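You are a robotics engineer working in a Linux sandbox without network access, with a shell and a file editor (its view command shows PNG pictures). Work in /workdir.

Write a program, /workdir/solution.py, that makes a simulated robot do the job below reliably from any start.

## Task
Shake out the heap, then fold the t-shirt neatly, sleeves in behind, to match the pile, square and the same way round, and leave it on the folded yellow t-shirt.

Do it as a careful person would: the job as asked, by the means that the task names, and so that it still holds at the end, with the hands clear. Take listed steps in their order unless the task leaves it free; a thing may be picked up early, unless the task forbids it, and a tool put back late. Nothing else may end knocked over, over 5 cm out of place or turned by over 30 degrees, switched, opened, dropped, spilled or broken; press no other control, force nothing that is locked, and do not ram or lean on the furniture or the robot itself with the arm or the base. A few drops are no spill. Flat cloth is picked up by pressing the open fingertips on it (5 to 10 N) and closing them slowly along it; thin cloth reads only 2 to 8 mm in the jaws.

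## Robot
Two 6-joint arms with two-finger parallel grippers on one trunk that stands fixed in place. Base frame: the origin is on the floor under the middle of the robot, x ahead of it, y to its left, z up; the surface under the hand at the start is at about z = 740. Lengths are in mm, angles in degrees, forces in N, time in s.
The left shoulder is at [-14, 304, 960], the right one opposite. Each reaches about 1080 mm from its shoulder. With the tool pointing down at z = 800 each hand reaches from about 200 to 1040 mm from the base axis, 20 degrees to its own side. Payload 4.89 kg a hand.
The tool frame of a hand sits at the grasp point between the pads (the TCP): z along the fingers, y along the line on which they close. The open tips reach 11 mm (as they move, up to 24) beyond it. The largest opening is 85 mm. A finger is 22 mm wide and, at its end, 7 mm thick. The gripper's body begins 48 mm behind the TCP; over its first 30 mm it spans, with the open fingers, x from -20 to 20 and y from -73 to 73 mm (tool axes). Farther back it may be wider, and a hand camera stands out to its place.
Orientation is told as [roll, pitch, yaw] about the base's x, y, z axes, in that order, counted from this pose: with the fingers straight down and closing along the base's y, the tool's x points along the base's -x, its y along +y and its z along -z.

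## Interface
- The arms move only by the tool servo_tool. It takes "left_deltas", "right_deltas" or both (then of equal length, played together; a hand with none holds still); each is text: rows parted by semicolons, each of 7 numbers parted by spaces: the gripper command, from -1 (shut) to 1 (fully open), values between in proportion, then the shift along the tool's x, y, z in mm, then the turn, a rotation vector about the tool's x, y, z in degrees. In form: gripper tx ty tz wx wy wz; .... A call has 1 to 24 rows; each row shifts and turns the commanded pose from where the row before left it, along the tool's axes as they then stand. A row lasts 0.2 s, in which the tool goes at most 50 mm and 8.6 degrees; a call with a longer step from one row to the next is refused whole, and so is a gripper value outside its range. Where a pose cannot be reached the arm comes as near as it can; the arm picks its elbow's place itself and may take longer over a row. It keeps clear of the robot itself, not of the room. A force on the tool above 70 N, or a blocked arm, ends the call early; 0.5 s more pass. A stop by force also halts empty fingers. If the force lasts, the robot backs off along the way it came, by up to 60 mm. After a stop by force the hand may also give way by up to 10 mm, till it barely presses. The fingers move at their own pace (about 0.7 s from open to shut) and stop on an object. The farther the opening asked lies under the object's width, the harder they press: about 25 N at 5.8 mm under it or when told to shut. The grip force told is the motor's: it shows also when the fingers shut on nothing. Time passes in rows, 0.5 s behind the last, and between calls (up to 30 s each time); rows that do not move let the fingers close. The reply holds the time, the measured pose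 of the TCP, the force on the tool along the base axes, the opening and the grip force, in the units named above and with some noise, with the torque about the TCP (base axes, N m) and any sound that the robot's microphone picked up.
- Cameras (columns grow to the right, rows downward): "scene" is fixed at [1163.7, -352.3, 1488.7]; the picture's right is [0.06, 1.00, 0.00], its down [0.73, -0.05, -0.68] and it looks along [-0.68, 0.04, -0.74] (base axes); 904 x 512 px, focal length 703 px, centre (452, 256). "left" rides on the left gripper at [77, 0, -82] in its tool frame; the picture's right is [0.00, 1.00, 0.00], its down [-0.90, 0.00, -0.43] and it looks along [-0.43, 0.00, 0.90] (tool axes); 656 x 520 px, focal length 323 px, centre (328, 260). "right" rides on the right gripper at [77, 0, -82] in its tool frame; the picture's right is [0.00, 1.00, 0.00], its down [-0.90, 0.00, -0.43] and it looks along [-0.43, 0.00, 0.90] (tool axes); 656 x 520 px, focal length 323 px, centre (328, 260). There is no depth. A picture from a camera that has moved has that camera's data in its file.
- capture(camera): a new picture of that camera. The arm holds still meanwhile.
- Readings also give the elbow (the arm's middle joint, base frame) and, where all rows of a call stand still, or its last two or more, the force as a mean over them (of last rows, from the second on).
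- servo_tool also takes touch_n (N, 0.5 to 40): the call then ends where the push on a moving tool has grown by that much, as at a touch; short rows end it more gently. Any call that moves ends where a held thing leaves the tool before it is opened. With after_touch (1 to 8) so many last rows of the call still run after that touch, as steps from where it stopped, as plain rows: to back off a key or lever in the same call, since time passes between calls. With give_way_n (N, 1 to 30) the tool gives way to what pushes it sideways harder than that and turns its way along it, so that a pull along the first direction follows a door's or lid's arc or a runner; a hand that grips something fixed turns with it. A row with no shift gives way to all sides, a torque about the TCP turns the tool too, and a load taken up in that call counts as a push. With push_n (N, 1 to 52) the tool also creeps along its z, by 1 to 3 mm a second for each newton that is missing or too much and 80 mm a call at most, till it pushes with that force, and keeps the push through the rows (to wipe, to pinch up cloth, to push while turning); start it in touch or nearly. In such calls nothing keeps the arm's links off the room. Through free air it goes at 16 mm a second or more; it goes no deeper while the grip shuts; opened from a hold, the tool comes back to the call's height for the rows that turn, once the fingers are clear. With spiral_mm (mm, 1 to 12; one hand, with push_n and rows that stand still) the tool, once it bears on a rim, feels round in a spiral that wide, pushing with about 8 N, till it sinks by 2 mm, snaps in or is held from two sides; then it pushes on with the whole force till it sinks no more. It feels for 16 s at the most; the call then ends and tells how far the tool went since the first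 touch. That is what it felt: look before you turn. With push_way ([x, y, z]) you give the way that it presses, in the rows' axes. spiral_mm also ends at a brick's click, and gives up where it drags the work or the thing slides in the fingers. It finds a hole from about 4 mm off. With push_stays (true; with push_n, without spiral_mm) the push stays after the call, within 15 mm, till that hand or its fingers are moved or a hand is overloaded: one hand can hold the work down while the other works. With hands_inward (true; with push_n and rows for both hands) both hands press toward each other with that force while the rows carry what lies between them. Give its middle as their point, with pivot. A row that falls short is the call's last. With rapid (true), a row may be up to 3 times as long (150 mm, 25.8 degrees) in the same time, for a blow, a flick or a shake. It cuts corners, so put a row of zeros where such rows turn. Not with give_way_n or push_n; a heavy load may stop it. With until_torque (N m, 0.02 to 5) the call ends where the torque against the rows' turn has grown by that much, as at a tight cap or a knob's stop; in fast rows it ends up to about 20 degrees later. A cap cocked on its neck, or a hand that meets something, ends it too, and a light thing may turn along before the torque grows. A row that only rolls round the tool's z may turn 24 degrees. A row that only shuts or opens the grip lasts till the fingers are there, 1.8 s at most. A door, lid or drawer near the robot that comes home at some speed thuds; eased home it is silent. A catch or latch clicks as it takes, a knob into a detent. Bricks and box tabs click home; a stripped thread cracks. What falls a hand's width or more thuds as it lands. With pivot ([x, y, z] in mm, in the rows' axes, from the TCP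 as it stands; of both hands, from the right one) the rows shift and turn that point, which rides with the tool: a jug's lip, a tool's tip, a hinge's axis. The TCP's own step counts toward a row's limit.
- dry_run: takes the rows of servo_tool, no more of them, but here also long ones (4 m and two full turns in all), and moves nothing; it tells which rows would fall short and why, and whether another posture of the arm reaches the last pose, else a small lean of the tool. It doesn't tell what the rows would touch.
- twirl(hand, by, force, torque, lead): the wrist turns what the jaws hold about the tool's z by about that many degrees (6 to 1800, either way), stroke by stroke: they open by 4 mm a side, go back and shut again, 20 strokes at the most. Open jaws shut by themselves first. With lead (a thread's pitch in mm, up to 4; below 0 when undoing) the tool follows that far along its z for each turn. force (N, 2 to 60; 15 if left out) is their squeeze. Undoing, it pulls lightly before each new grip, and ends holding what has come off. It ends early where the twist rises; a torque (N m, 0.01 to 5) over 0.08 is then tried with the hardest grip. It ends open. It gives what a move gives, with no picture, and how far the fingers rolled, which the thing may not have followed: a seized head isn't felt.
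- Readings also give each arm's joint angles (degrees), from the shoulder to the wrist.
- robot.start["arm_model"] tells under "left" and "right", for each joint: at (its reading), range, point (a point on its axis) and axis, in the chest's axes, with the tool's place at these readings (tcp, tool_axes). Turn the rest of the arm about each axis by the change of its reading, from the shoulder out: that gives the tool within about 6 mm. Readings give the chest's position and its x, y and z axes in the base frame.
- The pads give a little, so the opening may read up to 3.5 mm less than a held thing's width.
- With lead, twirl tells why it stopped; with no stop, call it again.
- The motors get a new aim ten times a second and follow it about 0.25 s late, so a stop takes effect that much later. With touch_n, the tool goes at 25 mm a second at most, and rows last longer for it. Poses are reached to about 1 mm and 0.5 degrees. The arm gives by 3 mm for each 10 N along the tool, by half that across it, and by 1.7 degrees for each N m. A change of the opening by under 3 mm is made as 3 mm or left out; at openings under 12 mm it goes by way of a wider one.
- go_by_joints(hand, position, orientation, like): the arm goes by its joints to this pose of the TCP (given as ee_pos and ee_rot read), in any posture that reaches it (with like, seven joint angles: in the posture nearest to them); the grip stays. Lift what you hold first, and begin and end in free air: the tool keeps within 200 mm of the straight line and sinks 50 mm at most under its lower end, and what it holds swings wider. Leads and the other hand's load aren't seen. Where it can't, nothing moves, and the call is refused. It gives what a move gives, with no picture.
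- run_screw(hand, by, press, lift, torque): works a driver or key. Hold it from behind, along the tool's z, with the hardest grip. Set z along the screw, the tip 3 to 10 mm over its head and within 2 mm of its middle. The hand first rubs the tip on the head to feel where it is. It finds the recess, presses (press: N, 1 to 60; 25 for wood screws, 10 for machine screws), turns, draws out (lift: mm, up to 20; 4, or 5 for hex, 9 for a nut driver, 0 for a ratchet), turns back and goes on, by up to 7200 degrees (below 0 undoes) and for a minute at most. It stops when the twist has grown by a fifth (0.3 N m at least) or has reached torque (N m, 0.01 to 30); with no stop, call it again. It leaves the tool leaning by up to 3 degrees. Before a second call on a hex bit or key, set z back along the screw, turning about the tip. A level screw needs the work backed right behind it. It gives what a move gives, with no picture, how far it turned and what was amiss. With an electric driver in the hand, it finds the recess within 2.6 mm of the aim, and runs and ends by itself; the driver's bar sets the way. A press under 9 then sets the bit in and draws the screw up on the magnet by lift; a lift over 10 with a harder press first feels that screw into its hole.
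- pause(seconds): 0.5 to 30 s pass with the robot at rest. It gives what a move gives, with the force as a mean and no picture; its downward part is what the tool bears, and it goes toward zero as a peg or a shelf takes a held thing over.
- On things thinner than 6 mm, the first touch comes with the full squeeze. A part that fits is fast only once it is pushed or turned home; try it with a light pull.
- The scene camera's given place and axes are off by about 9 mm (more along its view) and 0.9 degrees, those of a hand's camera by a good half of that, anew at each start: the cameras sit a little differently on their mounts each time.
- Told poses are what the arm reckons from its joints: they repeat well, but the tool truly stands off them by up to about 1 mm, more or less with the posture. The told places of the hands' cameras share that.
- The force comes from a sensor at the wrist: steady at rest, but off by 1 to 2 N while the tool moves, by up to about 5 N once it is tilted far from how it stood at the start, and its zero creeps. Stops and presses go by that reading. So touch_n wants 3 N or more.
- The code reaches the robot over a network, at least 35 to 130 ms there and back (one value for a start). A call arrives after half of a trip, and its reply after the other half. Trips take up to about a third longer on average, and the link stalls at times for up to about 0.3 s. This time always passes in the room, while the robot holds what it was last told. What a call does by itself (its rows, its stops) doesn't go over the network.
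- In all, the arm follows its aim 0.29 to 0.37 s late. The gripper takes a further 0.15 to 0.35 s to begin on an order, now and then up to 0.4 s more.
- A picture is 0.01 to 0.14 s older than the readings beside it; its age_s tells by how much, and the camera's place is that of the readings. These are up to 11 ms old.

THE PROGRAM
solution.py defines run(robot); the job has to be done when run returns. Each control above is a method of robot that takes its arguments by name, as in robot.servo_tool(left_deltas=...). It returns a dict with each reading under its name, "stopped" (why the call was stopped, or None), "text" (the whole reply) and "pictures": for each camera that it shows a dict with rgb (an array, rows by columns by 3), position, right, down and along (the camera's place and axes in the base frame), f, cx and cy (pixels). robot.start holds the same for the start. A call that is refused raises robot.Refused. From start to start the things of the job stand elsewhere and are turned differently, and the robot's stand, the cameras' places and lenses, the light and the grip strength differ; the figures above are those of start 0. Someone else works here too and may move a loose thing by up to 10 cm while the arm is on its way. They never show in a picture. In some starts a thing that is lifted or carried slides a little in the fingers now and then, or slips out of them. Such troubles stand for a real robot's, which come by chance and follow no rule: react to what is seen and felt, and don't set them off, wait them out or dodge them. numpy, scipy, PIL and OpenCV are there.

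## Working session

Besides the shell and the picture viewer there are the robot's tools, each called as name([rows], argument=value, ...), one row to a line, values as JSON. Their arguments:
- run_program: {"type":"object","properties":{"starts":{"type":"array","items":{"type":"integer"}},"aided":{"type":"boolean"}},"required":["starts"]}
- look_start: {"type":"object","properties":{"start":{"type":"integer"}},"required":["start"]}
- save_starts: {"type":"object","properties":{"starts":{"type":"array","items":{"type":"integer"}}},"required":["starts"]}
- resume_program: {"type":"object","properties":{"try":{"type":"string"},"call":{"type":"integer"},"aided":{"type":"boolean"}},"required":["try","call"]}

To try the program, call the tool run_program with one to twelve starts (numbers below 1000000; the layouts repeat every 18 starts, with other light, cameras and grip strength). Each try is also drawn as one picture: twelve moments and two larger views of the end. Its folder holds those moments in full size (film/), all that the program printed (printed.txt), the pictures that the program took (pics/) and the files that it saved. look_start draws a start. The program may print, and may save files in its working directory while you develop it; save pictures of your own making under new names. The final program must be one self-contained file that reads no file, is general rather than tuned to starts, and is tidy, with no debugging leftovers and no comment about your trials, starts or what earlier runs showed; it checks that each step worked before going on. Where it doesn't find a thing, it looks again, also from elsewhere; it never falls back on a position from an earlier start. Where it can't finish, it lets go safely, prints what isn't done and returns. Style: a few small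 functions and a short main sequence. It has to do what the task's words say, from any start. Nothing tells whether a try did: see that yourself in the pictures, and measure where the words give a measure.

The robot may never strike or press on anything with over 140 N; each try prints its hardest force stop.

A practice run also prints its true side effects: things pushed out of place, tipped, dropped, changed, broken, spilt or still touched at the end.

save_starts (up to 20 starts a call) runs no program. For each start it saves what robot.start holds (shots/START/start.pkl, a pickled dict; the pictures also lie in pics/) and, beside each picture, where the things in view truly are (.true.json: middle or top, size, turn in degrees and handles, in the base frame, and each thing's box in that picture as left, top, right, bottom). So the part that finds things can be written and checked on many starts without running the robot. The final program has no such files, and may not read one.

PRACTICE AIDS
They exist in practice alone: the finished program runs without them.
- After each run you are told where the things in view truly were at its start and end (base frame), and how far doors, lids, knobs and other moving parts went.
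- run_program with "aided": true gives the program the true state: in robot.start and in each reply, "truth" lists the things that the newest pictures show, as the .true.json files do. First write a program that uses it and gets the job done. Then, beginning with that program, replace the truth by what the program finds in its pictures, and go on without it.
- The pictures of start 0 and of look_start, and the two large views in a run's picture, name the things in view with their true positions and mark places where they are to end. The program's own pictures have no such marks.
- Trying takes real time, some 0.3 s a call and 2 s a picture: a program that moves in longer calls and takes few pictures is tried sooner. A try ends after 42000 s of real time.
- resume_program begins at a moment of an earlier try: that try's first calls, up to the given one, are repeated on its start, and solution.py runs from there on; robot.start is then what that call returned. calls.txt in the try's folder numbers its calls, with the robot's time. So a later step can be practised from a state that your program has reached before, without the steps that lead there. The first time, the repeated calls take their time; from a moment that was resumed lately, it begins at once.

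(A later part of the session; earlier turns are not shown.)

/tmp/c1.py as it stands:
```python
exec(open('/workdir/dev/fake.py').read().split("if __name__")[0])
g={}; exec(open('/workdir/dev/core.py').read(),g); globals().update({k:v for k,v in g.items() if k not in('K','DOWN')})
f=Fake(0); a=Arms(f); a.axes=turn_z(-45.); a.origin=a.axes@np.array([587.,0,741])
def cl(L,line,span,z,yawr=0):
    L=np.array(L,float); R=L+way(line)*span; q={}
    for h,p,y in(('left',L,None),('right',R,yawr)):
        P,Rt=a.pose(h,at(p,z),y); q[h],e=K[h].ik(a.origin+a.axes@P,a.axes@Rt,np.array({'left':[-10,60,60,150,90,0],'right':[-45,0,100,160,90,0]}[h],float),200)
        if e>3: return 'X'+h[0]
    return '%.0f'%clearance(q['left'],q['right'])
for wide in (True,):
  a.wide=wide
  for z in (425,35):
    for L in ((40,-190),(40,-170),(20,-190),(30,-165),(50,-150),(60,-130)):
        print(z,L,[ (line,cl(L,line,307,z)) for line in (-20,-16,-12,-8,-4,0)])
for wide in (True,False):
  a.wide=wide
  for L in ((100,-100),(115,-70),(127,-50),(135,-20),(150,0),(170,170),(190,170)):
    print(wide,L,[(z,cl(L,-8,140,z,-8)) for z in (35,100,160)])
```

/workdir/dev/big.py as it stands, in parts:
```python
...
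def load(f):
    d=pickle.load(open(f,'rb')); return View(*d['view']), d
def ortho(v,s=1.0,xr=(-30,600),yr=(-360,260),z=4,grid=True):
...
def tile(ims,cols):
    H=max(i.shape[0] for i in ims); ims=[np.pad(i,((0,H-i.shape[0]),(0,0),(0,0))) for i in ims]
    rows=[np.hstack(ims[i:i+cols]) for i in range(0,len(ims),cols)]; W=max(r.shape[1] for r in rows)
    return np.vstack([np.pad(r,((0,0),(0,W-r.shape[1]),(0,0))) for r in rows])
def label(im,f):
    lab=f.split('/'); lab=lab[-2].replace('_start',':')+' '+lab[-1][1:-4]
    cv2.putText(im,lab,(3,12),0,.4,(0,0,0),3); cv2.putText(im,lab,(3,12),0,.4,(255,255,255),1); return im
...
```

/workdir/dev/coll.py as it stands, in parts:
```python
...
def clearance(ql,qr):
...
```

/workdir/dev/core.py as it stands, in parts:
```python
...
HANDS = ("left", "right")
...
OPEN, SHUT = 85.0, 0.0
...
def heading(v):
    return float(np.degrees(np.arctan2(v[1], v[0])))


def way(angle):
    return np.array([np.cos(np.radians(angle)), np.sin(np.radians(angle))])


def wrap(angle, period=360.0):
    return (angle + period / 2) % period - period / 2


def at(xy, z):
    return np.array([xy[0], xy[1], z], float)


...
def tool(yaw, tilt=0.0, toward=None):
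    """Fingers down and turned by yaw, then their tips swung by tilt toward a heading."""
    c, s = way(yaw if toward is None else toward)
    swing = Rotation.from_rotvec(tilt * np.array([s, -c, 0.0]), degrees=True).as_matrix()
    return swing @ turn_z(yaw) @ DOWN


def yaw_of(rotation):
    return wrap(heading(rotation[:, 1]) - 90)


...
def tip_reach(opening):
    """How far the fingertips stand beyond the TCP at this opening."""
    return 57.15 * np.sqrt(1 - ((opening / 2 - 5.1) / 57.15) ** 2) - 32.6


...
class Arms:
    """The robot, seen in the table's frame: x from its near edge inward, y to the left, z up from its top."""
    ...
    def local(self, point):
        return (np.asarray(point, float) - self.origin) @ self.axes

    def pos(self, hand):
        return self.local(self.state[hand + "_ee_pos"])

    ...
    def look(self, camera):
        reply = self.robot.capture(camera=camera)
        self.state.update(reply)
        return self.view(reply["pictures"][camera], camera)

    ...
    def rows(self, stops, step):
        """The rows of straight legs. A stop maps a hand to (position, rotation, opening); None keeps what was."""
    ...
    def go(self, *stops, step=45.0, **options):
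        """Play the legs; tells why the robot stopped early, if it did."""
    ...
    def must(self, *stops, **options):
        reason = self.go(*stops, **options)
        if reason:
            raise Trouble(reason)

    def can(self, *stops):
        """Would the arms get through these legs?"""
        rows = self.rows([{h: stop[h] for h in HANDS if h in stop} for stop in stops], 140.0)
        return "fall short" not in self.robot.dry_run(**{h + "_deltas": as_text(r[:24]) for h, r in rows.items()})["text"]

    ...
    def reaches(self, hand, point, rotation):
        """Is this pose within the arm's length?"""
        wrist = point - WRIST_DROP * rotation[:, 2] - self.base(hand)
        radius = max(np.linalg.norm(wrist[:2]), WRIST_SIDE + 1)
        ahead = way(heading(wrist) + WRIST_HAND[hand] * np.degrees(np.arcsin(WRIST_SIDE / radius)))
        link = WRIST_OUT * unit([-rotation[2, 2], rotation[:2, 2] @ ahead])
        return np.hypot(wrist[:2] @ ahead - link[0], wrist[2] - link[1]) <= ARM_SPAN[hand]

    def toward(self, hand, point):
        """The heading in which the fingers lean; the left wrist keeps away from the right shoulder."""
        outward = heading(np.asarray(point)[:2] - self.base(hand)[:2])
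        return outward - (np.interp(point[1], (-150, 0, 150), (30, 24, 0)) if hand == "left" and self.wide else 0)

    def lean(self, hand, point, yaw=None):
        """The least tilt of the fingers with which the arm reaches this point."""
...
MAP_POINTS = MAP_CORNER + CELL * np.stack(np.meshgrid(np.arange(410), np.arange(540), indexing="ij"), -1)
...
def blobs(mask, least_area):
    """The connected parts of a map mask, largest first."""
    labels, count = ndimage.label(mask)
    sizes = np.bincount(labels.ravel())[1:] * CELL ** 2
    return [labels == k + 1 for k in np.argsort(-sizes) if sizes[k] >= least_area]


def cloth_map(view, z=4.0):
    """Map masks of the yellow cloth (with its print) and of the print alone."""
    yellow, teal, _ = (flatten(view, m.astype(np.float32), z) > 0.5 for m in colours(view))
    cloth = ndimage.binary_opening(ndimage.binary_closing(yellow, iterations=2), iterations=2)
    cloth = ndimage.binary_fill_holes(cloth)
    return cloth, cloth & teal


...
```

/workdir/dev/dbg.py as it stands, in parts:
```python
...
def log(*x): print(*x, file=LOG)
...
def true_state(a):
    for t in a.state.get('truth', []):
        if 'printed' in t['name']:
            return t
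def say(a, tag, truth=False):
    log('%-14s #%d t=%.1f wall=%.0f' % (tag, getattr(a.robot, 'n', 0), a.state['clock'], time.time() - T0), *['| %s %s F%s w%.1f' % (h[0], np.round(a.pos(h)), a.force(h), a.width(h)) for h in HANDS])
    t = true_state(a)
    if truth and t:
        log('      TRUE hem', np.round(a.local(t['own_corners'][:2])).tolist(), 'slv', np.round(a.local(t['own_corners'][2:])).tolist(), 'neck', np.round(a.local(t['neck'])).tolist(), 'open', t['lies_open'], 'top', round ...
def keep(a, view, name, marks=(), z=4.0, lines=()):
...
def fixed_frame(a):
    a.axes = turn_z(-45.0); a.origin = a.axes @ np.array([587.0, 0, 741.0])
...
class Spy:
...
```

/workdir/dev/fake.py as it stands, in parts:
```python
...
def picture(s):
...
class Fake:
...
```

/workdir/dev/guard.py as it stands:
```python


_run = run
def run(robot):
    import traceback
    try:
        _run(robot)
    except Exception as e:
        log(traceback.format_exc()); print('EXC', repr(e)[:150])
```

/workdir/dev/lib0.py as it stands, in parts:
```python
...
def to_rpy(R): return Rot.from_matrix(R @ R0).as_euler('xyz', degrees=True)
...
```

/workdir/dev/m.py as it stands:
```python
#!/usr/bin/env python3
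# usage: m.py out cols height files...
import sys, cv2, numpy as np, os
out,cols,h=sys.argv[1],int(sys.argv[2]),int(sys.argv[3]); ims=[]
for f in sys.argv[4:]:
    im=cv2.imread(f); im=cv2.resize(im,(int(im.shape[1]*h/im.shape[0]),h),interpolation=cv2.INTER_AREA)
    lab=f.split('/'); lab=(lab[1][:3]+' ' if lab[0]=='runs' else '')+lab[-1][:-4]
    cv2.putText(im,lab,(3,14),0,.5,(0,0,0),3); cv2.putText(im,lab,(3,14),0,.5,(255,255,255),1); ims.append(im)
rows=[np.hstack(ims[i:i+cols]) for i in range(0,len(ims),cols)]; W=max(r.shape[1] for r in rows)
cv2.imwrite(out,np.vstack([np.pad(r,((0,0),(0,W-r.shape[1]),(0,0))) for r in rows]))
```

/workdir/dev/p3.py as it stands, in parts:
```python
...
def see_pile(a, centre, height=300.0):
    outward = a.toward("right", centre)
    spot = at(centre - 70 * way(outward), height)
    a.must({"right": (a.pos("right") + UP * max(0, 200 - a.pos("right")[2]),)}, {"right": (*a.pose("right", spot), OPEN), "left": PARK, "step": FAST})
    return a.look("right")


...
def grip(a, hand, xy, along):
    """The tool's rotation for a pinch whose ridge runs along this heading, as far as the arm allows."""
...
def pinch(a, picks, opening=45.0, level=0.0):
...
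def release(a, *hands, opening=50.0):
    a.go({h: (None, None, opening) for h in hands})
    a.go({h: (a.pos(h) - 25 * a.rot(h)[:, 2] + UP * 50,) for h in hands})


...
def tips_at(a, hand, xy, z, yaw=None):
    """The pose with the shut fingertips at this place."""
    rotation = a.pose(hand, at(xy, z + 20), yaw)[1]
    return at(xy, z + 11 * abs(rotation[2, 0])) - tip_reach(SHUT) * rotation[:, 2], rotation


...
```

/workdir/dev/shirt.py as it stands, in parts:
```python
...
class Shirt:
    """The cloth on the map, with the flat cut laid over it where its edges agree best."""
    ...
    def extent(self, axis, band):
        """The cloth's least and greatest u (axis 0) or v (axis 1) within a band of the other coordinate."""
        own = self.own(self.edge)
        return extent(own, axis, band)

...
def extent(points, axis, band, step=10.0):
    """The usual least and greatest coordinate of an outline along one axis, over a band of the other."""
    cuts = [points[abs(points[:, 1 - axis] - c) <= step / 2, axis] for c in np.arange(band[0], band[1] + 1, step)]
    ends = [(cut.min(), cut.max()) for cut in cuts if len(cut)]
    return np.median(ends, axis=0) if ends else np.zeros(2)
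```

View /workdir/dev/v.png

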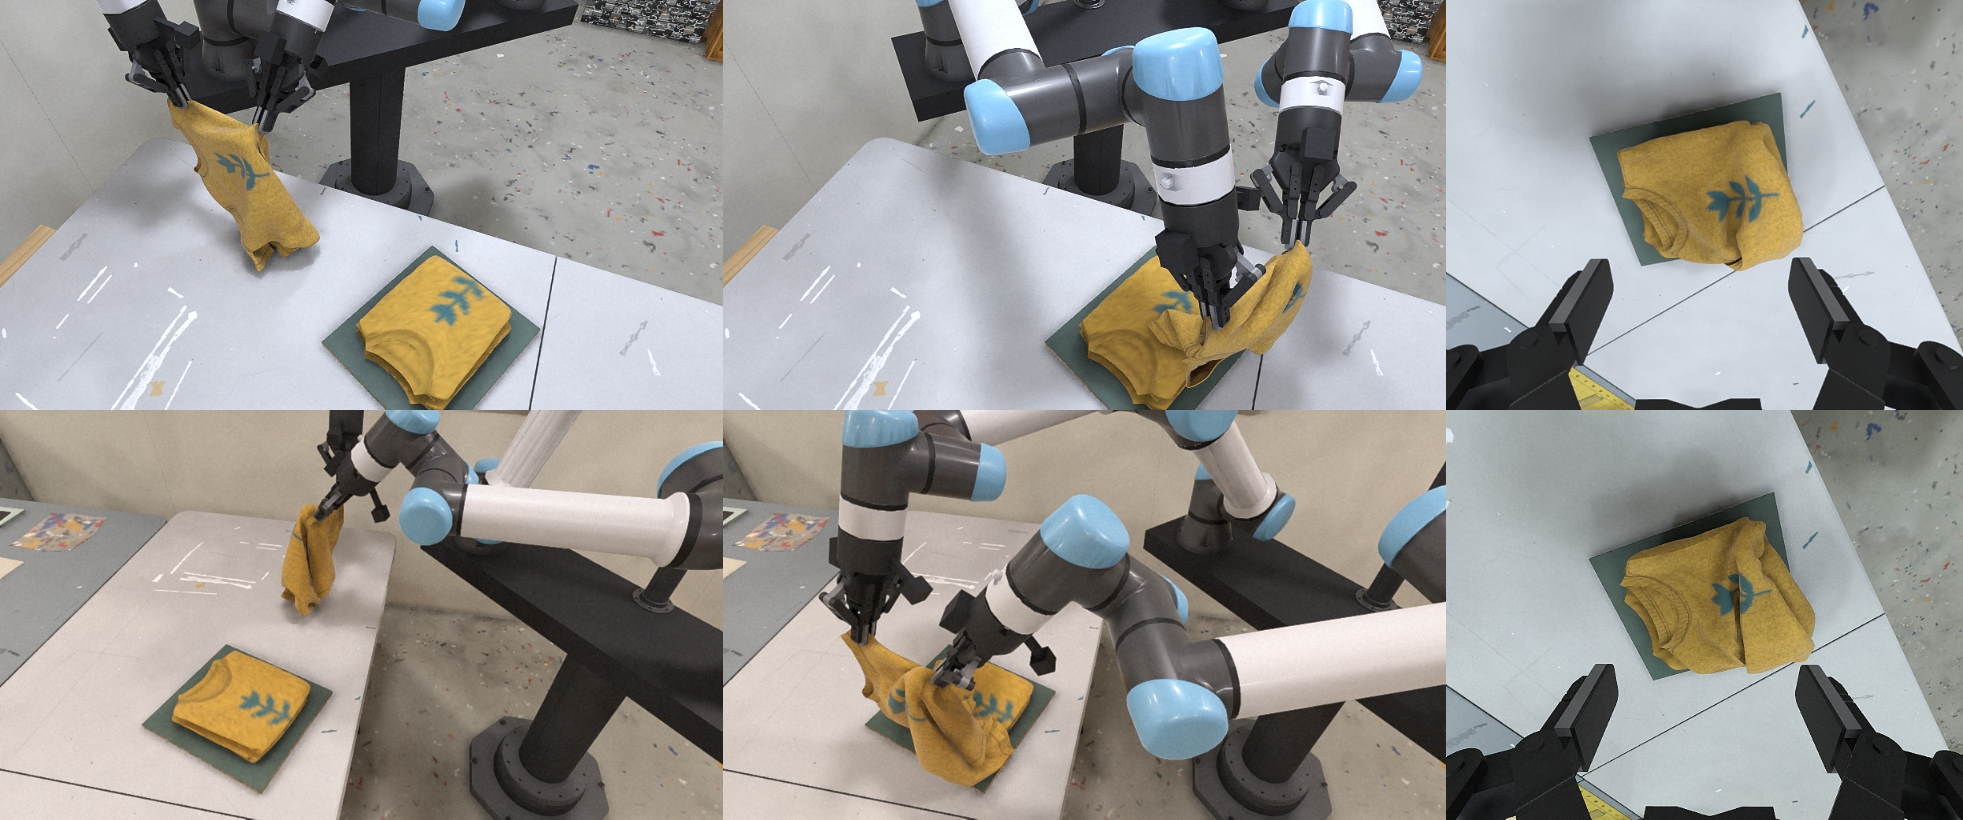

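```bash
cd /workdir && cat > /tmp/c3.py <<'E'
exec(open('/tmp/c1.py').read().split("for wide")[0])
import json,glob
print('piles')
for i in range(18):
    T=json.load(open(glob.glob(f'/workdir/shots/{i}/pics/*scene.true.json')[0])); T=T if isinstance(T,list) else T.get('things',T)
    try:
        p=[t for t in T if t['name']=='yellow pile'][0]; c=a.local(p['top']); th=wrap(p['yaw']+135,180)
        print(i,np.round(c[:2]),round(th),'left start x Q %.0f P %.0f'%(c[0]+114*np.cos(np.radians(th))-75*np.sin(np.radians(th)),c[0]+114*np.cos(np.radians(th))+75*np.sin(np.radians(th))),'crease x %.0f'%(c[0]-114*np.cos(np.radians(th))))
    except Exception as e: print(i,'?',e)
a.wide=False
def rolled(hand,p,line,tilt=None,tw=None):
    tw=a.toward(hand,p) if tw is None else tw
    if tilt is None: tilt=a.lean(hand,p,line)
    return tool(line,tilt,tw)
def c3(L,R,RL,RR):
    q={}
    for h,P,Rt in (('left',L,RL),('right',R,RR)):
        q[h],e=K[h].ik(a.origin+a.axes@P,a.axes@Rt,np.array({'left':[40,60,60,120,90,0],'right':[-10,30,80,160,90,0]}[h],float),300)
        if e>3: return 'X'+h[0]
    return '%.0f'%clearance(q['left'],q['right'])
for line in (-110,-90,-70,70,90,110):
  print('line',line)
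  for x,z in ((60,90),(130,90),(130,280),(190,280),(0,280)):
    L=at(np.array([x,390])-75*way(line),z); R=at(np.array([x,390])+75*way(line),z)
    if L[0]>205: R[0]-=L[0]-205; L[0]=205
    print('  ',x,z,'lean %.0f %.0f'%(a.lean('left',L,line),a.lean('right',R,line)),[(tl,c3(L,R,rolled('left',L,line,tl),rolled('right',R,line))) for tl in (None,50,70,85)])
E
python3 /tmp/c3.py
```

```text
piles
0 [184. 373.] 7 left start x Q 288 P 306 crease x 71
1 [213. 375.] 9 left start x Q 314 P 338 crease x 101
2 [233. 387.] 3 left start x Q 342 P 350 crease x 119
3 [211. 377.] -12 left start x Q 338 P 307 crease x 100
4 [195. 365.] 7 left start x Q 299 P 317 crease x 82
5 [208. 384.] 20 left start x Q 290 P 341 crease x 101
6 [240. 404.] -24 left start x Q 374 P 313 crease x 135
7 [225. 379.] -17 left start x Q 356 P 312 crease x 116
8 [189. 390.] -8 left start x Q 312 P 291 crease x 76
9 [186. 408.] -6 left start x Q 307 P 291 crease x 72
10 [201. 395.] 13 left start x Q 295 P 329 crease x 90
11 [228. 395.] 5 left start x Q 335 P 348 crease x 115
12 [242. 415.] -13 left start x Q 370 P 337 crease x 131
13 [189. 400.] -10 left start x Q 314 P 288 crease x 76
14 [215. 410.] -17 left start x Q 346 P 302 crease x 106
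15 [221. 401.] 20 left start x Q 303 P 354 crease x 114
16 [177. 366.] -14 left start x Q 306 P 270 crease x 67
17 [247. 398.] -11 left start x Q 373 P 344 crease x 135
line -110
   60 90 lean 24 0 [(None, '-9'), (50, '-13'), (70, '-3'), (85, '12')]
   130 90 lean 28 0 [(None, '-7'), (50, '-12'), (70, '-3'), (85, '12')]
   130 280 lean 36 0 [(None, '-8'), (50, '-12'), (70, '-3'), (85, '12')]
   190 280 lean 56 0 [(None, '-11'), (50, '-12'), (70, '-2'), (85, '13')]
   0 280 lean 24 0 [(None, '-9'), (50, '-13'), (70, '-4'), (85, '11')]
line -90
   60 90 lean 24 0 [(None, '6'), (50, '9'), (70, '22'), (85, '36')]
   130 90 lean 24 0 [(None, '6'), (50, '10'), (70, '23'), (85, '37')]
   130 280 lean 30 0 [(None, '9'), (50, '10'), (70, '23'), (85, '37')]
   190 280 lean 48 0 [(None, '9'), (50, '10'), (70, '23'), (85, '37')]
   0 280 lean 24 0 [(None, '5'), (50, '8'), (70, '21'), (85, '35')]
line -70
   60 90 lean 24 0 [(None, '19'), (50, '31'), (70, '48'), (85, '62')]
   130 90 lean 24 0 [(None, '19'), (50, '32'), (70, '48'), (85, '63')]
   130 280 lean 24 0 [(None, '19'), (50, '32'), (70, '48'), (85, '63')]
   190 280 lean 40 0 [(None, '27'), (50, '33'), (70, '49'), (85, '63')]
   0 280 lean 24 0 [(None, '19'), (50, '31'), (70, '47'), (85, '61')]
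line 70
   60 90 lean 24 0 [(None, '22'), (50, '38'), (70, '55'), (85, '70')]
   130 90 lean 24 0 [(None, '22'), (50, '38'), (70, '55'), (85, '70')]
   130 280 lean 24 6 [(None, '11'), (50, '28'), (70, '45'), (85, '59')]
   190 280 lean 38 12 [(None, '13'), (50, '20'), (70, '36'), (85, '48')]
   0 280 lean 24 0 [(None, '22'), (50, '38'), (70, '55'), (85, '70')]
line 90
   60 90 lean 24 0 [(None, '10'), (50, '16'), (70, '30'), (85, '44')]
   130 90 lean 24 0 [(None, '10'), (50, '17'), (70, '31'), (85, '45')]
   130 280 lean 28 4 [(None, '7'), (50, '10'), (70, '23'), (85, '37')]
   190 280 lean 46 10 [(None, '-0'), (50, '1'), (70, '13'), (85, '26')]
   0 280 lean 24 0 [(None, '10'), (50, '16'), (70, '30'), (85, '44')]
line 110
   60 90 lean 24 0 [(None, '-4'), (50, '-6'), (70, '4'), (85, '19')]
   130 90 lean 26 0 [(None, '-3'), (50, '-6'), (70, '4'), (85, '19')]
   130 280 lean 34 2 [(None, '-5'), (50, '-9'), (70, '1'), (85, '15')]
   190 280 lean 52 6 [(None, '-15'), (50, '-15'), (70, '-7'), (85, '8')]
   0 280 lean 24 0 [(None, '-4'), (50, '-6'), (70, '4'), (85, '18')]
```

```bash
cd /workdir && cat > /tmp/c4.py <<'E'
exec(open('/tmp/c1.py').read().split("for wide")[0])
print(K['right'].rng.tolist(),K['left'].rng.tolist())
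for xy in ((250,130),(130,465),(130,315)):
  q=K['right'].q0.copy()
  for y in list(range(-45,-200,-45))+list(range(-135,200,45)):
    q,e=K['right'].ik(a.origin+a.axes@at(xy,30),a.axes@tool(y),q,300)
    if abs(y) in(0,180): print(xy,y,np.round(q),round(e))
E
python3 /tmp/c4.py; grep -n "" runs/014_start6/calls.txt | sed -n '145,156p' | cut -c1-160
```

```text
[[-170.0, 170.0], [-95.0, 112.0], [2.0, 164.0], [-66.0, 273.0], [-170.0, 170.0], [-175.0, 175.0]] [[-170.0, 170.0], [-95.0, 112.0], [2.0, 164.0], [-66.0, 273.0], [-170.0, 170.0], [-175.0, 175.0]]
(250, 130) -180 [-20.  36. 102. 138.  90. 175.] 106
(250, 130) 0 [-20.  36. 102. 138.  90.  25.] 0
(250, 130) 180 [ -20.   36.  102.  138.   90. -155.] 0
(130, 465) -180 [  8.  56.  61. 118.  90. 175.] 202
(130, 465) 0 [  8.  56.  61. 118.  90.  53.] 0
(130, 465) 180 [   8.   56.   61.  118.   90. -127.] 0
(130, 315) -180 [  0.  41.  91. 133.  90. 175.] 175
(130, 315) 0 [  0.  41.  91. 133.  90.  45.] 0
(130, 315) 180 [   0.   41.   91.  133.   90. -135.] 0
```

```bash
cd /workdir && tail -17 runs/014_start6/calls.txt | cut -c1-130; tail -20 runs/014_start7/calls.txt | head -8 | cut -c1-130
```

```text
119 217.8 s servo_tool
120 218.9 s servo_tool
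121 221.0 s servo_tool
122 221.1 s capture
123 223.0 s servo_tool
124 224.9 s servo_tool
125 226.6 s servo_tool
126 228.2 s servo_tool
127 231.2 s servo_tool
128 231.2 s capture
129 236.7 s servo_tool
130 236.8 s capture
131 240.1 s servo_tool
132 241.6 s servo_tool
133 242.7 s servo_tool
134 245.5 s servo_tool
135 245.5 s capture
153 306.2 s servo_tool
154 306.3 s capture
155 310.0 s servo_tool
156 311.5 s servo_tool
157 312.6 s servo_tool
158 314.8 s servo_tool
159 314.8 s capture
160 316.8 s servo_tool
```

```bash
cd /workdir && cat > dev/x2.py <<'E'


def packet_frame(packet, collar):
    axes = np.array([(collar[1], -collar[0]), collar])
    own = (packet.edge - packet.middle) @ axes.T
    sides = extent(own, 0, (-70, 50))
    ends = np.array([extent(own, 1, sides.mean() + np.array([-50, 50]))[0], own[:, 1].max()])
    return axes, own, sides, ends


def fling_on_pile(a, packet, collar, pile, cross):
    centre, ahead, top = pile
    axes, own, sides, ends = packet_frame(packet, collar)
    spots = [np.array([u, extent(own, 1, (u - 5, u + 5))[0] + 14]) for u in (sides[0] + 20, sides[1] - 20)]
    places = sorted([packet.middle + s @ axes for s in spots], key=lambda p: p[0])
    log('packet', np.ptp(sides), np.ptp(ends), places)
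    keep(a, packet.view, 'packet', places, z=12)
    line, span, length = heading(places[1] - places[0]), np.linalg.norm(places[1] - places[0]), np.ptp(ends)
    last = heading(ahead) + (90 if cross else -90)
    rot_left = grip(a, "left", places[0], line)
    twist = {"left": yaw_of(rot_left) - line, "right": X['twist']}

    def stop(middle, z, line, lean=None, **more):
        left, right = (middle + s * span / 2 * way(line) for s in (-1, 1))
        rotation = tool(line + twist["left"], max(lean or 0, a.lean("left", at(left, z + 10), line)), a.toward("left", left))
        return {"left": (at(left, z + 4) - tip_reach(SHUT) * rotation[:, 2], rotation),
                "right": tips_at(a, "right", right, z, line + twist["right"]), **more}

    def over(s, z, lean, **more):
        return stop(centre + s * ahead, top + z, last, lean, **more)
    high, final, here = length + X['clear'], 14 - length / 2, np.mean(places, axis=0)
    far = next(s for s in range(130, -100, -5) if a.reaches("left", *over(s + 12, high, 76)["left"]))
    log('far', far, 'final', final, 'need', length / 2 - far)
    pinch(a, {"left": (places[0], rot_left), "right": (places[1], tool(line + twist["right"]))}, 45, 8)
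    a.must(stop(here, 25, line, step=12), stop(here + collar * 30, 110, line, 45, step=25), stop(here + collar * 60, length + 20, line, 60, step=30))
    a.look("scene"); say(a, 'hanging', True)
    move = [stop((here + centre) / 2 - (40, 0), top + high, (line + last) / 2, 70), over(far, high, 76)]
    swing = [over(far - X['D'], high, 70, rows=2), over(far, high, 76, rows=2),
             over(far - X['back'], high - X['drop'], 66, rows=1), over(far - 2 * X['back'], 40, 56, rows=1)]
    end = [over(final, 22, 45, step=20), over(final, 14, 45)]
    log('can', a.can(*move), a.can(*move, *swing), a.can(*move, *swing, *end))
    a.must(*move, {"rows": 3}, step=35)
    a.look("scene"); say(a, 'above', True)
    log('fling', a.go(*swing, step=149)); say(a, 'landed')
    a.look("scene"); say(a, 'landed', True)
    t = true_state(a); log('neck s', (a.local(t['neck'])[:2] - centre) @ ahead, 'hands s', (a.pos("right")[:2] - centre) @ ahead)
    a.go(*end); say(a, 'put')
    release(a, *HANDS, opening=40)
    view = see_pile(a, centre); keep(a, view, 'done', z=top + 10); say(a, 'done', True)


X = dict(twist=-135, clear=5, D=150, back=45, drop=110)


def run(robot):
    a = Arms(Spy(robot)); fixed_frame(a); a.wide = False
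    view = a.look("right"); cloth, printed = cloth_map(view)
    packet = Shirt(blobs(cloth & (MAP_POINTS[..., 1] < 220), 3000)[0], printed); packet.view = view
    box = cv2.minAreaRect(packet.edge.astype(np.float32)); collar = way(-90 + wrap(box[2], 90)); log('box', box)
    pile = np.array([240.0, 404.0]), way(-24), 51.0
    fling_on_pile(a, packet, collar, pile, True)
E
dev/b.sh dev/core.py dev/shirt.py dev/keys_out.py dev/dbg.py dev/p3.py dev/x2.py dev/guard.py
cat > dev/fk2.py <<'E'
"""Run solution.py on the stand-in from a kept moment, showing the kept picture."""
exec(open('/workdir/dev/fake.py').read().split("if __name__")[0])
import os
d=pickle.load(open(sys.argv[1],'rb')); os.chdir('/tmp/fk'); g={}; exec(open('/workdir/solution.py').read(),g)
f=Fake(0); o,ax=d['frame']
for h in K:
    p=o+ax@d['pos'][h]; R=ax@d['rot'][h]; f.st[h+'_ee_pos']=list(p); f.st[h+'_ee_rot']=list(to_rpy(R)); f.q[h],e=K[h].ik(p,R,f.q[h],300)
f.st['clock']=d['clock']; f.st['truth']=d['truth']; f.start=dict(f.st)
rgb,org,axes,fl,c=d['view']; A=ax@axes
f.capture=lambda camera:dict(truth=d['truth'],text='',stopped=None,pictures={camera:dict(rgb=rgb,position=o+ax@org,right=A[:,0],down=A[:,1],along=A[:,2],f=fl,cx=c[0]+.5,cy=c[1]+.5)})
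old=f.servo_tool
def st(**kw):
    if kw.get('rapid') and '-v' in sys.argv:
        q=dict(f.q); rows={h:kw[h+'_deltas'].split(';') for h in K if h+'_deltas' in kw}
        for i in range(len(next(iter(rows.values())))):
            r=old(**{h+'_deltas':rows[h][i] for h in rows},rapid=True); print('   dq',*[np.round(f.q[h]-q[h]) for h in K]); q=dict(f.q)
        return r
    return old(**kw)
f.servo_tool=st
g['run'](f)
E
python3 dev/fk2.py runs/014_start6/k221_21_packet.pkl -v; grep -vE "TRUE" /tmp/fk/log.txt | cut -c1-200
```

```text
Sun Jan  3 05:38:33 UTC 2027
   dq [  4.  13. -11.   3.   3.   7.] [ 6. 10.  1. 12.  4. 21.]
   dq [  4.  13. -15.  -0.   3.   6.] [ 5. 11. -2.  9.  4. 20.]
   dq [  3.  15. -22.  -5.   3.   5.] [ 4. 12. -6.  4.  3. 19.]
   dq [0. 2. 0. 2. 0. 0.] [-0.  3.  1.  4. -0.  0.]
   dq [-0.  2.  0.  2. -0. -0.] [-0.  3.  1.  4. -0. -0.]
   dq [ -2. -13.  25.   9.  -1.  -2.] [ 5. -1.  1. -2.  0.  5.]
   dq [ -3. -10.  17.   5.  -1.  -3.] [ 5. -0. -0. -3.  0.  5.]
   dq [  3.  10. -17.  -4.   1.   3.] [-5.  0.  0.  3. -0. -5.]
   dq [  2.  13. -25.  -9.   1.   2.] [-5.  1. -1.  2. -0. -5.]
   dq [-1. -3. 17.  3.  0. -3.] [ 3.  7. -2. -4.  2.  3.]
   dq [-1. -3. 10. -3.  1. -3.] [3. 4. 0. 1. 1. 3.]
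   dq [0. 0. 0. 0. 0. 0.] [-0. -1. -3. -4. -0. -0.]
   dq [ 1. -5.  6. -1. -1. -9.] [ -1.  -3.   3.  -0.  -1. -17.]
   dq [ 1. -4.  5. -2. -1. -9.] [ -1.  -3.   3.  -1.  -1. -16.]
   dq [ 1. -4.  4. -3. -0. -9.] [ -1.  -2.   2.  -2.  -0. -16.]
   dq [ 1. -4.  3. -3.  0. -9.] [ -1.  -2.   2.  -2.   0. -16.]
   dq [ 1. -4.  3. -4.  1. -8.] [ -1.  -2.   1.  -2.   0. -16.]
   dq [ 2. -4.  2. -4.  1. -8.] [ -1.  -2.   1.  -2.   1. -16.]
   dq [ 2. -3.  2. -4.  2. -8.] [ -1.  -2.   1.  -1.   1. -16.]
   dq [ 2. -3.  1. -5.  2. -7.] [ -1.  -2.   2.  -1.   1. -16.]
box ((166.969482421875, -23.205841064453125), (211.2467498779297, 212.67840576171875), 86.76029968261719)
packet 199.45431589294515 210.60627615268078 [array([90.9, 65.2]), array([250.5,  62.9])]
far 30 final -91.30313807634039 need 75.30313807634039
   #2 servo_tool rows 5 took 225.0   
touch          #4 t=228.6 wall=0 | l [80. 65. 16.] F[0. 0. 0.] w45.0 | r [251.  63.  14.] F[0. 0. 0.] w45.0
pinched        #5 t=229.4 wall=0 | l [80. 65. 16.] F[0. 0. 0.] w3.0 | r [251.  63.  14.] F[0. 0. 0.] w3.0
hanging        #7 t=232.4 wall=0 | l [ 68.  12. 247.] F[0. 0. 0.] w3.0 | r [247.   3. 255.] F[0. 0. 0.] w3.0
can True True True
above          #12 t=236.4 wall=0 | l [211. 319. 277.] F[0. 0. 0.] w3.0 | r [294. 457. 291.] F[0. 0. 0.] w3.0
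   #13 servo_tool rows 6 took 4.8   
fling None
landed         #13 t=241.2 wall=1 | l [133. 355. 109.] F[0. 0. 0.] w3.0 | r [215. 498. 116.] F[0. 0. 0.] w3.0
landed         #14 t=241.2 wall=1 | l [133. 355. 109.] F[0. 0. 0.] w3.0 | r [215. 498. 116.] F[0. 0. 0.] w3.0
neck s 150.83831522570773 hands s -60.56312119964856
put            #15 t=242.4 wall=1 | l [107. 368.  86.] F[0. 0. 0.] w3.0 | r [187. 511.  90.] F[0. 0. 0.] w3.0
   #18 servo_tool rows 9 took 7.2   
done           #19 t=251.4 wall=1 | l [-130.  200.  260.] F[0. 0. 0.] w85.0 | r [198. 348. 300.] F[0. 0. 0.] w85.0
```

resume_program(try="014_start6", call=121, aided=true)

```text
start 6: the program ran to its end; ended at 245 s after 19 calls; force stops 0; side effects: none; picture: runs/015_start6/film.png
truly, at the start (base frame, mm): yellow pile top [870.0, -299.0, 791.0], turned -159.0 degrees; yellow printed t-shirt middle [572.0, -533.0, 770.0], its own corners (two of the hem, then the upper outer ends) [[627.0, -577.0, 742.0], [584.0, -543.0, 741.0], [618.0, -435.0, 741.0], [561.0, -629.0, 741.0]], the middle of its top edge [529.0, -453.0, 744.0], 20% lying open
truly, at the end (base frame, mm): yellow pile top [870.0, -299.0, 791.0], turned -159.0 degrees; yellow printed t-shirt middle [871.0, -285.0, 805.0], its own corners (two of the hem, then the upper outer ends) [[964.0, -301.0, 799.0], [851.0, -381.0, 804.0], [826.0, -363.0, 808.0], [911.0, -342.0, 799.0]], the middle of its top edge [921.0, -369.0, 799.0], 29% lying open; folded yellow t-shirt middle [864.0, -296.0, 780.0], turned -158.0 degrees; folded yellow t-shirt middle [874.0, -300.0, 759.0], turned -160.0 degrees; stock board middle [870.0, -299.0, 744.0], turned -159.0 degrees
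```

```bash
cd /workdir; cut -c1-190 runs/015_start6/log.txt | grep -v "changed by"; cat > dev/sc.py <<'E'
#!/usr/bin/env python3
# sc.py run : scene pictures + last right picture of a run, cropped
import cv2,numpy as np,sys,glob
rows=[]
for r in sys.argv[1:]:
    ims=[cv2.imread(f)[60:512,150:780] for f in sorted(glob.glob(f'/workdir/runs/{r}/pics/*_scene.png'))[-3:]]
    ims.append(cv2.imread(sorted(glob.glob(f'/workdir/runs/{r}/pics/*_right.png'))[-1])[20:350,150:500])
    rows.append(np.hstack([cv2.resize(i,(int(i.shape[1]*330/i.shape[0]),330),interpolation=cv2.INTER_AREA) for i in ims]))
W=max(r.shape[1] for r in rows); cv2.imwrite('/workdir/dev/v.png',np.vstack([np.pad(r,((0,0),(0,W-r.shape[1]),(0,0))) for r in rows]))
E
python3 dev/sc.py 015_start6
```

```text
box ((166.95458984375, -22.469146728515625), (212.71609497070312, 212.5653839111328), 86.76029968261719)
packet 198.02264532545476 211.4728135962364 [array([90.9, 65.2]), array([249.1,  63. ])]
far 30 final -91.7364067981182 need 75.7364067981182
   #2 servo_tool rows 5 took 223.0   
touch          #4 t=226.6 wall=2192 | l [80. 66. 29.] F[-0.1  0.1  2. ] w45.2 | r [250.  64.  29.] F[0.5 0.8 3.1] w44.8
pinched        #5 t=228.7 wall=2226 | l [81. 65. 30.] F[ 0.8 -0.8  3. ] w6.5 | r [249.  64.  30.] F[-1.1  1.2  6.3] w6.5
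hanging        #7 t=231.8 wall=2280 | l [ 69.  12. 246.] F[3.7 0.5 0.4] w6.0 | r [247.   4. 254.] F[-1.6  0.9 -0.4] w6.0
      TRUE hem [[234.0, -50.0, 136.0], [160.0, -13.0, 89.0]] slv [[129.0, -17.0, 114.0], [184.0, -18.0, 129.0]] neck [211.0, -56.0, 96.0] open 0.12 top 262 
can True True True
above          #12 t=236.2 wall=2349 | l [211. 321. 277.] F[1.6 1.9 1.8] w6.0 | r [294. 456. 289.] F[-0.4 -1.3  0.3] w4.8
      TRUE hem [[341.0, 442.0, 169.0], [280.0, 348.0, 126.0]] slv [[270.0, 321.0, 155.0], [303.0, 393.0, 156.0]] neck [332.0, 392.0, 135.0] open 0.13 top 294 
fling None
landed         #13 t=238.2 wall=2383 | l [133. 355. 109.] F[1.6 1.3 1.7] w5.5 | r [216. 499. 116.] F[-0.4 -0.6  0.2] w4.5
landed         #14 t=238.2 wall=2385 | l [133. 355. 109.] F[1.6 1.3 1.7] w5.5 | r [216. 499. 116.] F[-0.4 -0.6  0.2] w4.5
      TRUE hem [[318.0, 464.0, 58.0], [298.0, 333.0, 62.0]] slv [[272.0, 323.0, 64.0], [311.0, 400.0, 56.0]] neck [344.0, 386.0, 54.0] open 0.25 top 124 
neck s 101.88853556028954 hands s -60.63298955162887
put            #15 t=239.6 wall=2411 | l [107. 368.  86.] F[0.9 0.8 1. ] w5.5 | r [187. 511.  90.] F[0.6 0.1 1.1] w4.5
done           #19 t=244.8 wall=2456 | l [-130.  200.  261.] F[0.3 0.4 0.2] w85.2 | r [198. 347. 301.] F[ 0.7  0.7 -0.3] w85.2
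      TRUE hem [[307.0, 469.0, 58.0], [284.0, 332.0, 63.0]] slv [[254.0, 327.0, 67.0], [299.0, 402.0, 58.0]] neck [325.0, 390.0, 58.0] open 0.29 top 102 
```

View /workdir/dev/v.png

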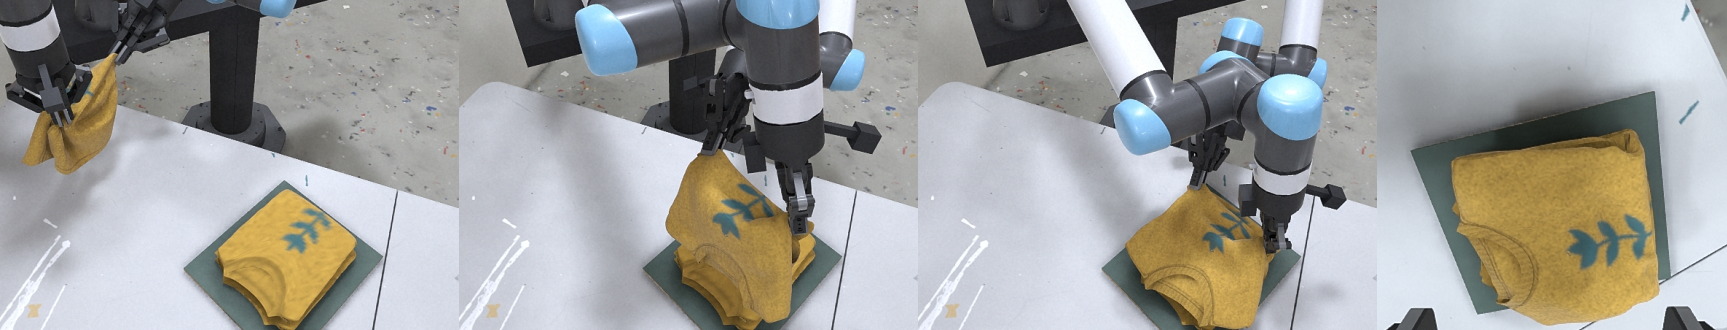

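```bash
cd /workdir && cat dev/big.py; cat > dev/done.py <<'E'
#!/usr/bin/env python3
# done.py out cols pkl... : the pile from above with its true outline
__name__='x'; exec(open('/workdir/dev/big.py').read())
import glob,os
ims=[]
for f in sys.argv[3:]:
    v,d=load(f); o,ax=d['frame']; T={t['name']:t for t in d['truth'] or []}; p=T['yellow pile']; c=((np.array(p['top'])-o)@ax)[:2]; th=wrap(p['yaw']+135,180)
    h,sc=165,1.35; im=ortho(v,sc,(c[0]-h,c[0]+h),(c[1]-h,c[1]+h),60,False); px=lambda p:(np.stack([c[1]+h-p[...,1],c[0]+h-p[...,0]],-1)*sc).round().astype(np.int32)
    cv2.polylines(im,[px(c+np.array([(114.5,94.5),(114.5,-94.5),(-114.5,-94.5),(-114.5,94.5)])@np.array([way(th),way(th+90)]))],True,(255,0,0),1)
    ims.append(label(im[:445,:445].copy(),f))
cv2.imwrite(sys.argv[1],tile(ims,int(sys.argv[2])))
E
python3 dev/done.py dev/v.png 3 runs/014_start6/k003_02_pile.pkl runs/015_start6/*done.pkl; python3 -c "
import cv2,numpy as np
a=cv2.imread('/workdir/dev/v.png'); b=cv2.imread('/workdir/runs/015_start6/film.png'); print(b.shape); b=b[-int(b.shape[0]*.45):]; b=cv2.resize(b,(1700,int(b.shape[0]*1700/b.shape[1])))
cv2.imwrite('/workdir/dev/v.png',np.vstack([np.pad(a,((0,0),(0,1700-a.shape[1]),(0,0))),b]))"; python3 -c "
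import pickle,glob
d=pickle.load(open(glob.glob('/workdir/runs/015_start6/*done.pkl')[0],'rb'))
for t in d['truth']: print(t)"
```

```text
#!/usr/bin/env python3
# big.py out cols scale pkl... : ortho pictures with a 50 mm grid (x up, y left)
import sys, pickle, numpy as np, cv2
exec(open('/workdir/dev/core.py').read())
def load(f):
    d=pickle.load(open(f,'rb')); return View(*d['view']), d
def ortho(v,s=1.0,xr=(-30,600),yr=(-360,260),z=4,grid=True):
    X,Y=np.meshgrid(np.arange(xr[1],xr[0],-1/s),np.arange(yr[1],yr[0],-1/s),indexing='ij')
    px=v.project(np.dstack([X,Y,np.full(X.shape,z)])).astype(np.float32); im=cv2.remap(v.rgb,px[...,0],px[...,1],cv2.INTER_CUBIC)[...,::-1].copy()
    if grid:
        for x in range(-1000,1000,50):
            for y in range(-1000,1000,50):
                c=(int((yr[1]-y)*s),int((xr[1]-x)*s)); cv2.circle(im,c,1,(255,0,0),-1)
            if x%100==0:
                cv2.putText(im,str(x),(0,int((xr[1]-x)*s)),0,.35,(200,0,0),1); cv2.putText(im,str(x),(int((yr[1]-x)*s),im.shape[0]-3),0,.35,(200,0,0),1)
    return im
def tile(ims,cols):
    H=max(i.shape[0] for i in ims); ims=[np.pad(i,((0,H-i.shape[0]),(0,0),(0,0))) for i in ims]
    rows=[np.hstack(ims[i:i+cols]) for i in range(0,len(ims),cols)]; W=max(r.shape[1] for r in rows)
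    return np.vstack([np.pad(r,((0,0),(0,W-r.shape[1]),(0,0))) for r in rows])
def label(im,f):
    lab=f.split('/'); lab=lab[-2].replace('_start',':')+' '+lab[-1][1:-4]
    cv2.putText(im,lab,(3,12),0,.4,(0,0,0),3); cv2.putText(im,lab,(3,12),0,.4,(255,255,255),1); return im
if __name__=='__main__':
    cv2.imwrite(sys.argv[1],tile([label(ortho(load(f)[0],float(sys.argv[3])),f) for f in sys.argv[4:]],int(sys.argv[2])))
(1000, 1280, 3)
{'name': 'yellow pile', 'top': [870.0, -299.0, 791.0], 'size': [200.0, 200.0], 'yaw': -159.0}
{'name': 'yellow printed t-shirt', 'centre': [871.0, -285.0, 805.0], 'corners': [[747.0, -239.0, 795.0], [798.0, -407.0, 814.0], [997.0, -309.0, 785.0], [919.0, -167.0, 810.0]], 'top_z': 843.0, 'own_corners': [[964.0, -301.0, 799.0], [851.0, -381.0, 804.0], [826.0, -363.0, 808.0], [911.0, -342.0, 799.0]], 'lies_open': 0.29, 'neck': [921.0, -369.0, 799.0]}
{'name': 'folded yellow t-shirt', 'centre': [864.0, -296.0, 780.0], 'size': [189.0, 229.0, 21.0], 'yaw': -158.0, 'tilt': 0, 'foot_top_z': [770.0, 791.0]}
{'name': 'folded yellow t-shirt', 'centre': [874.0, -300.0, 759.0], 'size': [189.0, 229.0, 21.0], 'yaw': -160.0, 'tilt': 0, 'foot_top_z': [747.0, 771.0]}
{'name': 'stock board', 'centre': [870.0, -299.0, 744.0], 'size': [240.0, 280.0, 9.0], 'yaw': -159.0, 'tilt': 0, 'foot_top_z': [740.0, 749.0]}
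```

View /workdir/dev/v.png

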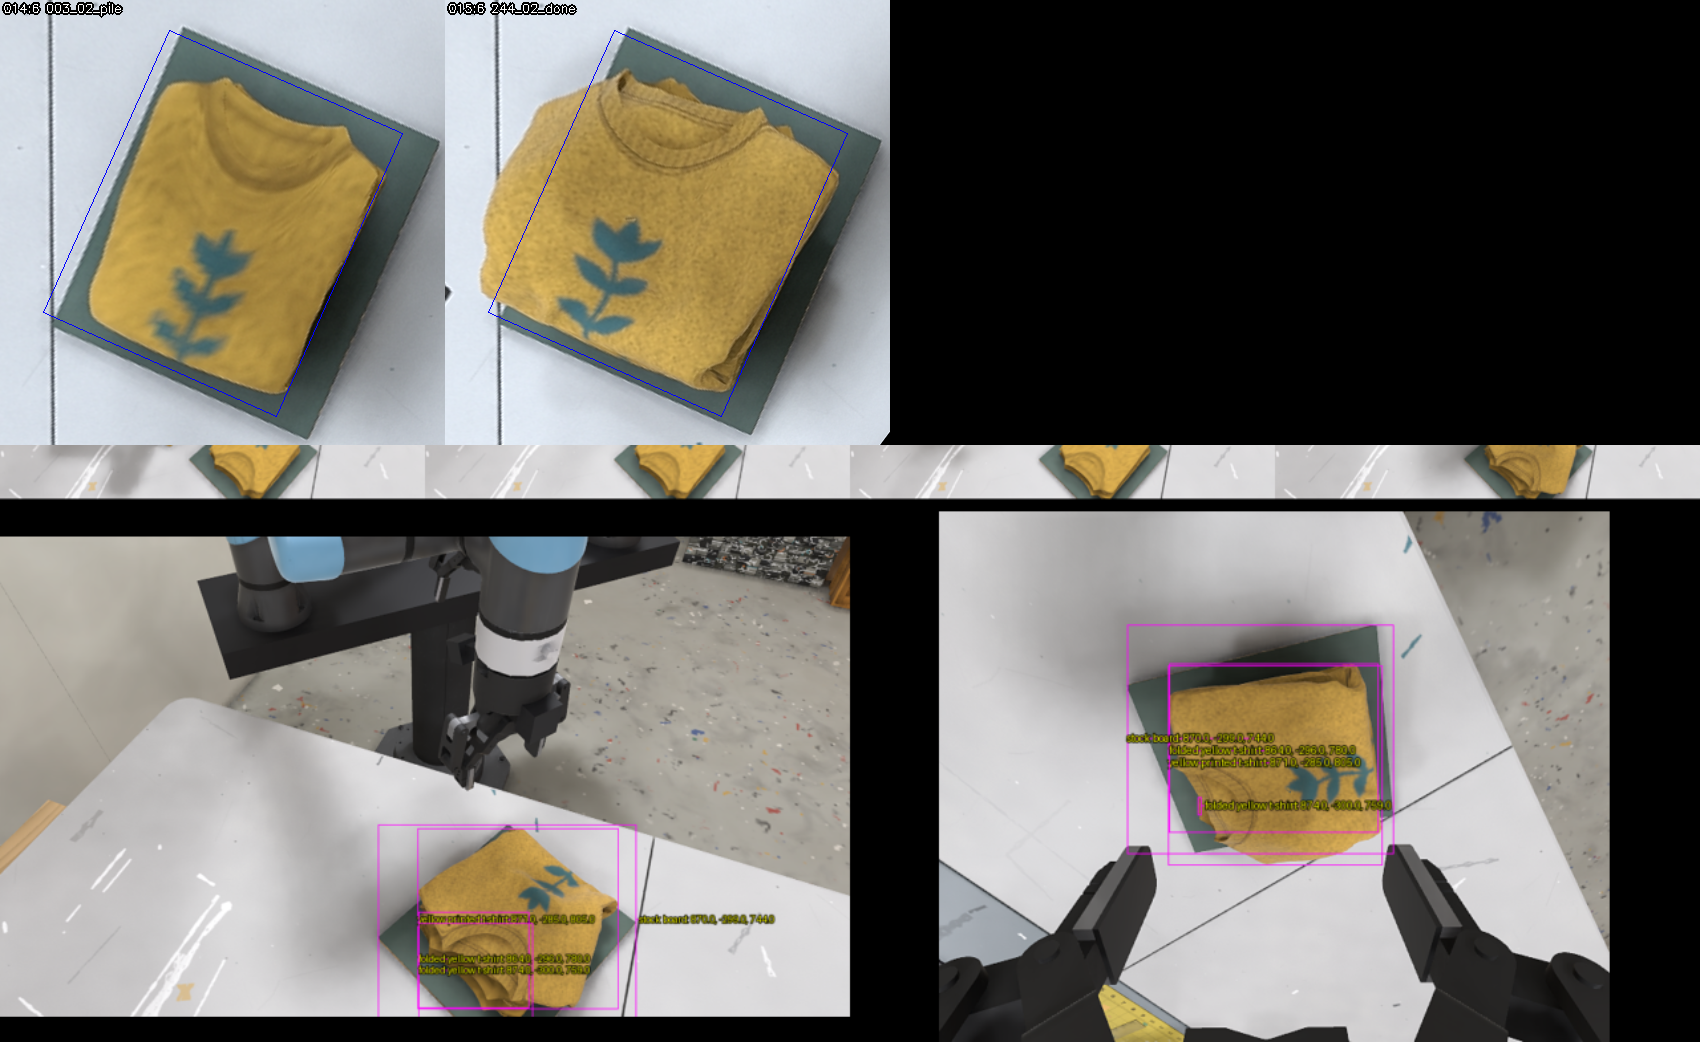

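```bash
cd /workdir/runs && for i in 5 6 7; do echo == $i; awk '/^config/{f=1} f' 014_start$i/log.txt | grep -E "^fold |TRUE" | sed -E 's/.*(open.*)/      \1/' | tr '\n' ' ' | tr -s ' '; echo; grep -B3 "^config" 014_start$i/log.txt | grep TRUE | cut -c1-200; done; cd ..; python3 dev/m.py dev/v.png 3 480 runs/014_start6/pics/151_right.png $(ls runs/015_start6/pics/*_scene.png | tail -3 | head -1) runs/014_start6/film/10*.png 2>/dev/null; ls runs/014_start6/film
```

```text
== 5
fold -1 sleeve [-209. 308.] excess 118 open 0.73 top 35 fold -1 hem [-138. 50.] excess 56 open 0.72 top 32 fold -1 any [-101. 139.] excess 13 fold 1 sleeve [236. 311.] excess 145 open 0.53 top 32 fold 1 hem [106. 9.] excess 25 open 0.54 top 31 fold 1 any [110. 71.] excess 26 open 0.53 top 31 
      TRUE hem [[351.0, -248.0, 6.0], [55.0, -216.0, 7.0]] slv [[15.0, 79.0, 0.0], [440.0, 69.0, 2.0]] neck [209.0, 178.0, 1.0] open 0.91 top 30 
== 6
fold 1 sleeve [192. 305.] excess 101 open 0.74 top 33 fold 1 hem [152. 56.] excess 70 open 0.69 top 35 fold 1 any [ 97. 373.] excess 6 fold -1 sleeve [-208. 307.] excess 117 open 0.55 top 38 fold -1 hem [-146. 63.] excess 63 open 0.52 top 36 fold -1 any [-109. 361.] excess 18 open 0.44 top 158 open 0.27 top 44 open 0.13 top 284 open 0.16 top 289 open 0.31 top 106 
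      TRUE hem [[355.0, -242.0, 1.0], [59.0, -217.0, 8.0]] slv [[-0.0, 79.0, 0.0], [366.0, 83.0, 0.0]] neck [204.0, 185.0, 2.0] open 0.91 top 33 
== 7
fold -1 hem [-153. 31.] excess 72 open 0.82 top 28 fold -1 sleeve [-185. 299.] excess 94 open 0.75 top 32 fold -1 any [-105. 157.] excess 16 fold 1 hem [150. 17.] excess 69 open 0.65 top 32 fold 1 sleeve [210. 285.] excess 119 open 0.56 top 32 fold 1 any [ 93. 102.] excess 8 open 0.46 top 142 open 0.28 top 37 open 0.13 top 285 open 0.16 top 286 open 0.31 top 99 
      TRUE hem [[356.0, -248.0, 4.0], [44.0, -195.0, 0.0]] slv [[38.0, 82.0, 0.0], [419.0, 66.0, 7.0]] neck [223.0, 185.0, 2.0] open 0.92 top 30 
00_0s.png
01_18s.png
02_36s.png
03_55s.png
04_74s.png
05_92s.png
06_112s.png
07_136s.png
08_161s.png
09_190s.png
10_225s.png
11_246s.png
```

```bash
cd /workdir && python3 - <<'E'
import cv2,numpy as np,glob
fs=sorted(glob.glob('/workdir/runs/015_start6/pics/*_scene.png'))[-3:]; print(fs)
B=[(130,90,360,320),(370,240,600,470),(390,270,620,500)]
ims=[cv2.resize(cv2.imread(f)[b[1]:b[3],b[0]:b[2]],None,fx=2.2,fy=2.2,interpolation=cv2.INTER_CUBIC) for f,b in zip(fs,B)]
f=sorted(glob.glob('/workdir/runs/015_start6/film/*.png'))[-1]; im=cv2.imread(f); print(im.shape); s=im.shape[1]/904
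ims.append(cv2.resize(im[int(280*s):int(510*s),int(390*s):int(620*s)],(506,506),interpolation=cv2.INTER_CUBIC))
cv2.imwrite('/workdir/dev/v.png',np.hstack(ims))
E
```

```text
['/workdir/runs/015_start6/pics/159_scene.png', '/workdir/runs/015_start6/pics/164_scene.png', '/workdir/runs/015_start6/pics/166_scene.png']
(400, 640, 3)
```

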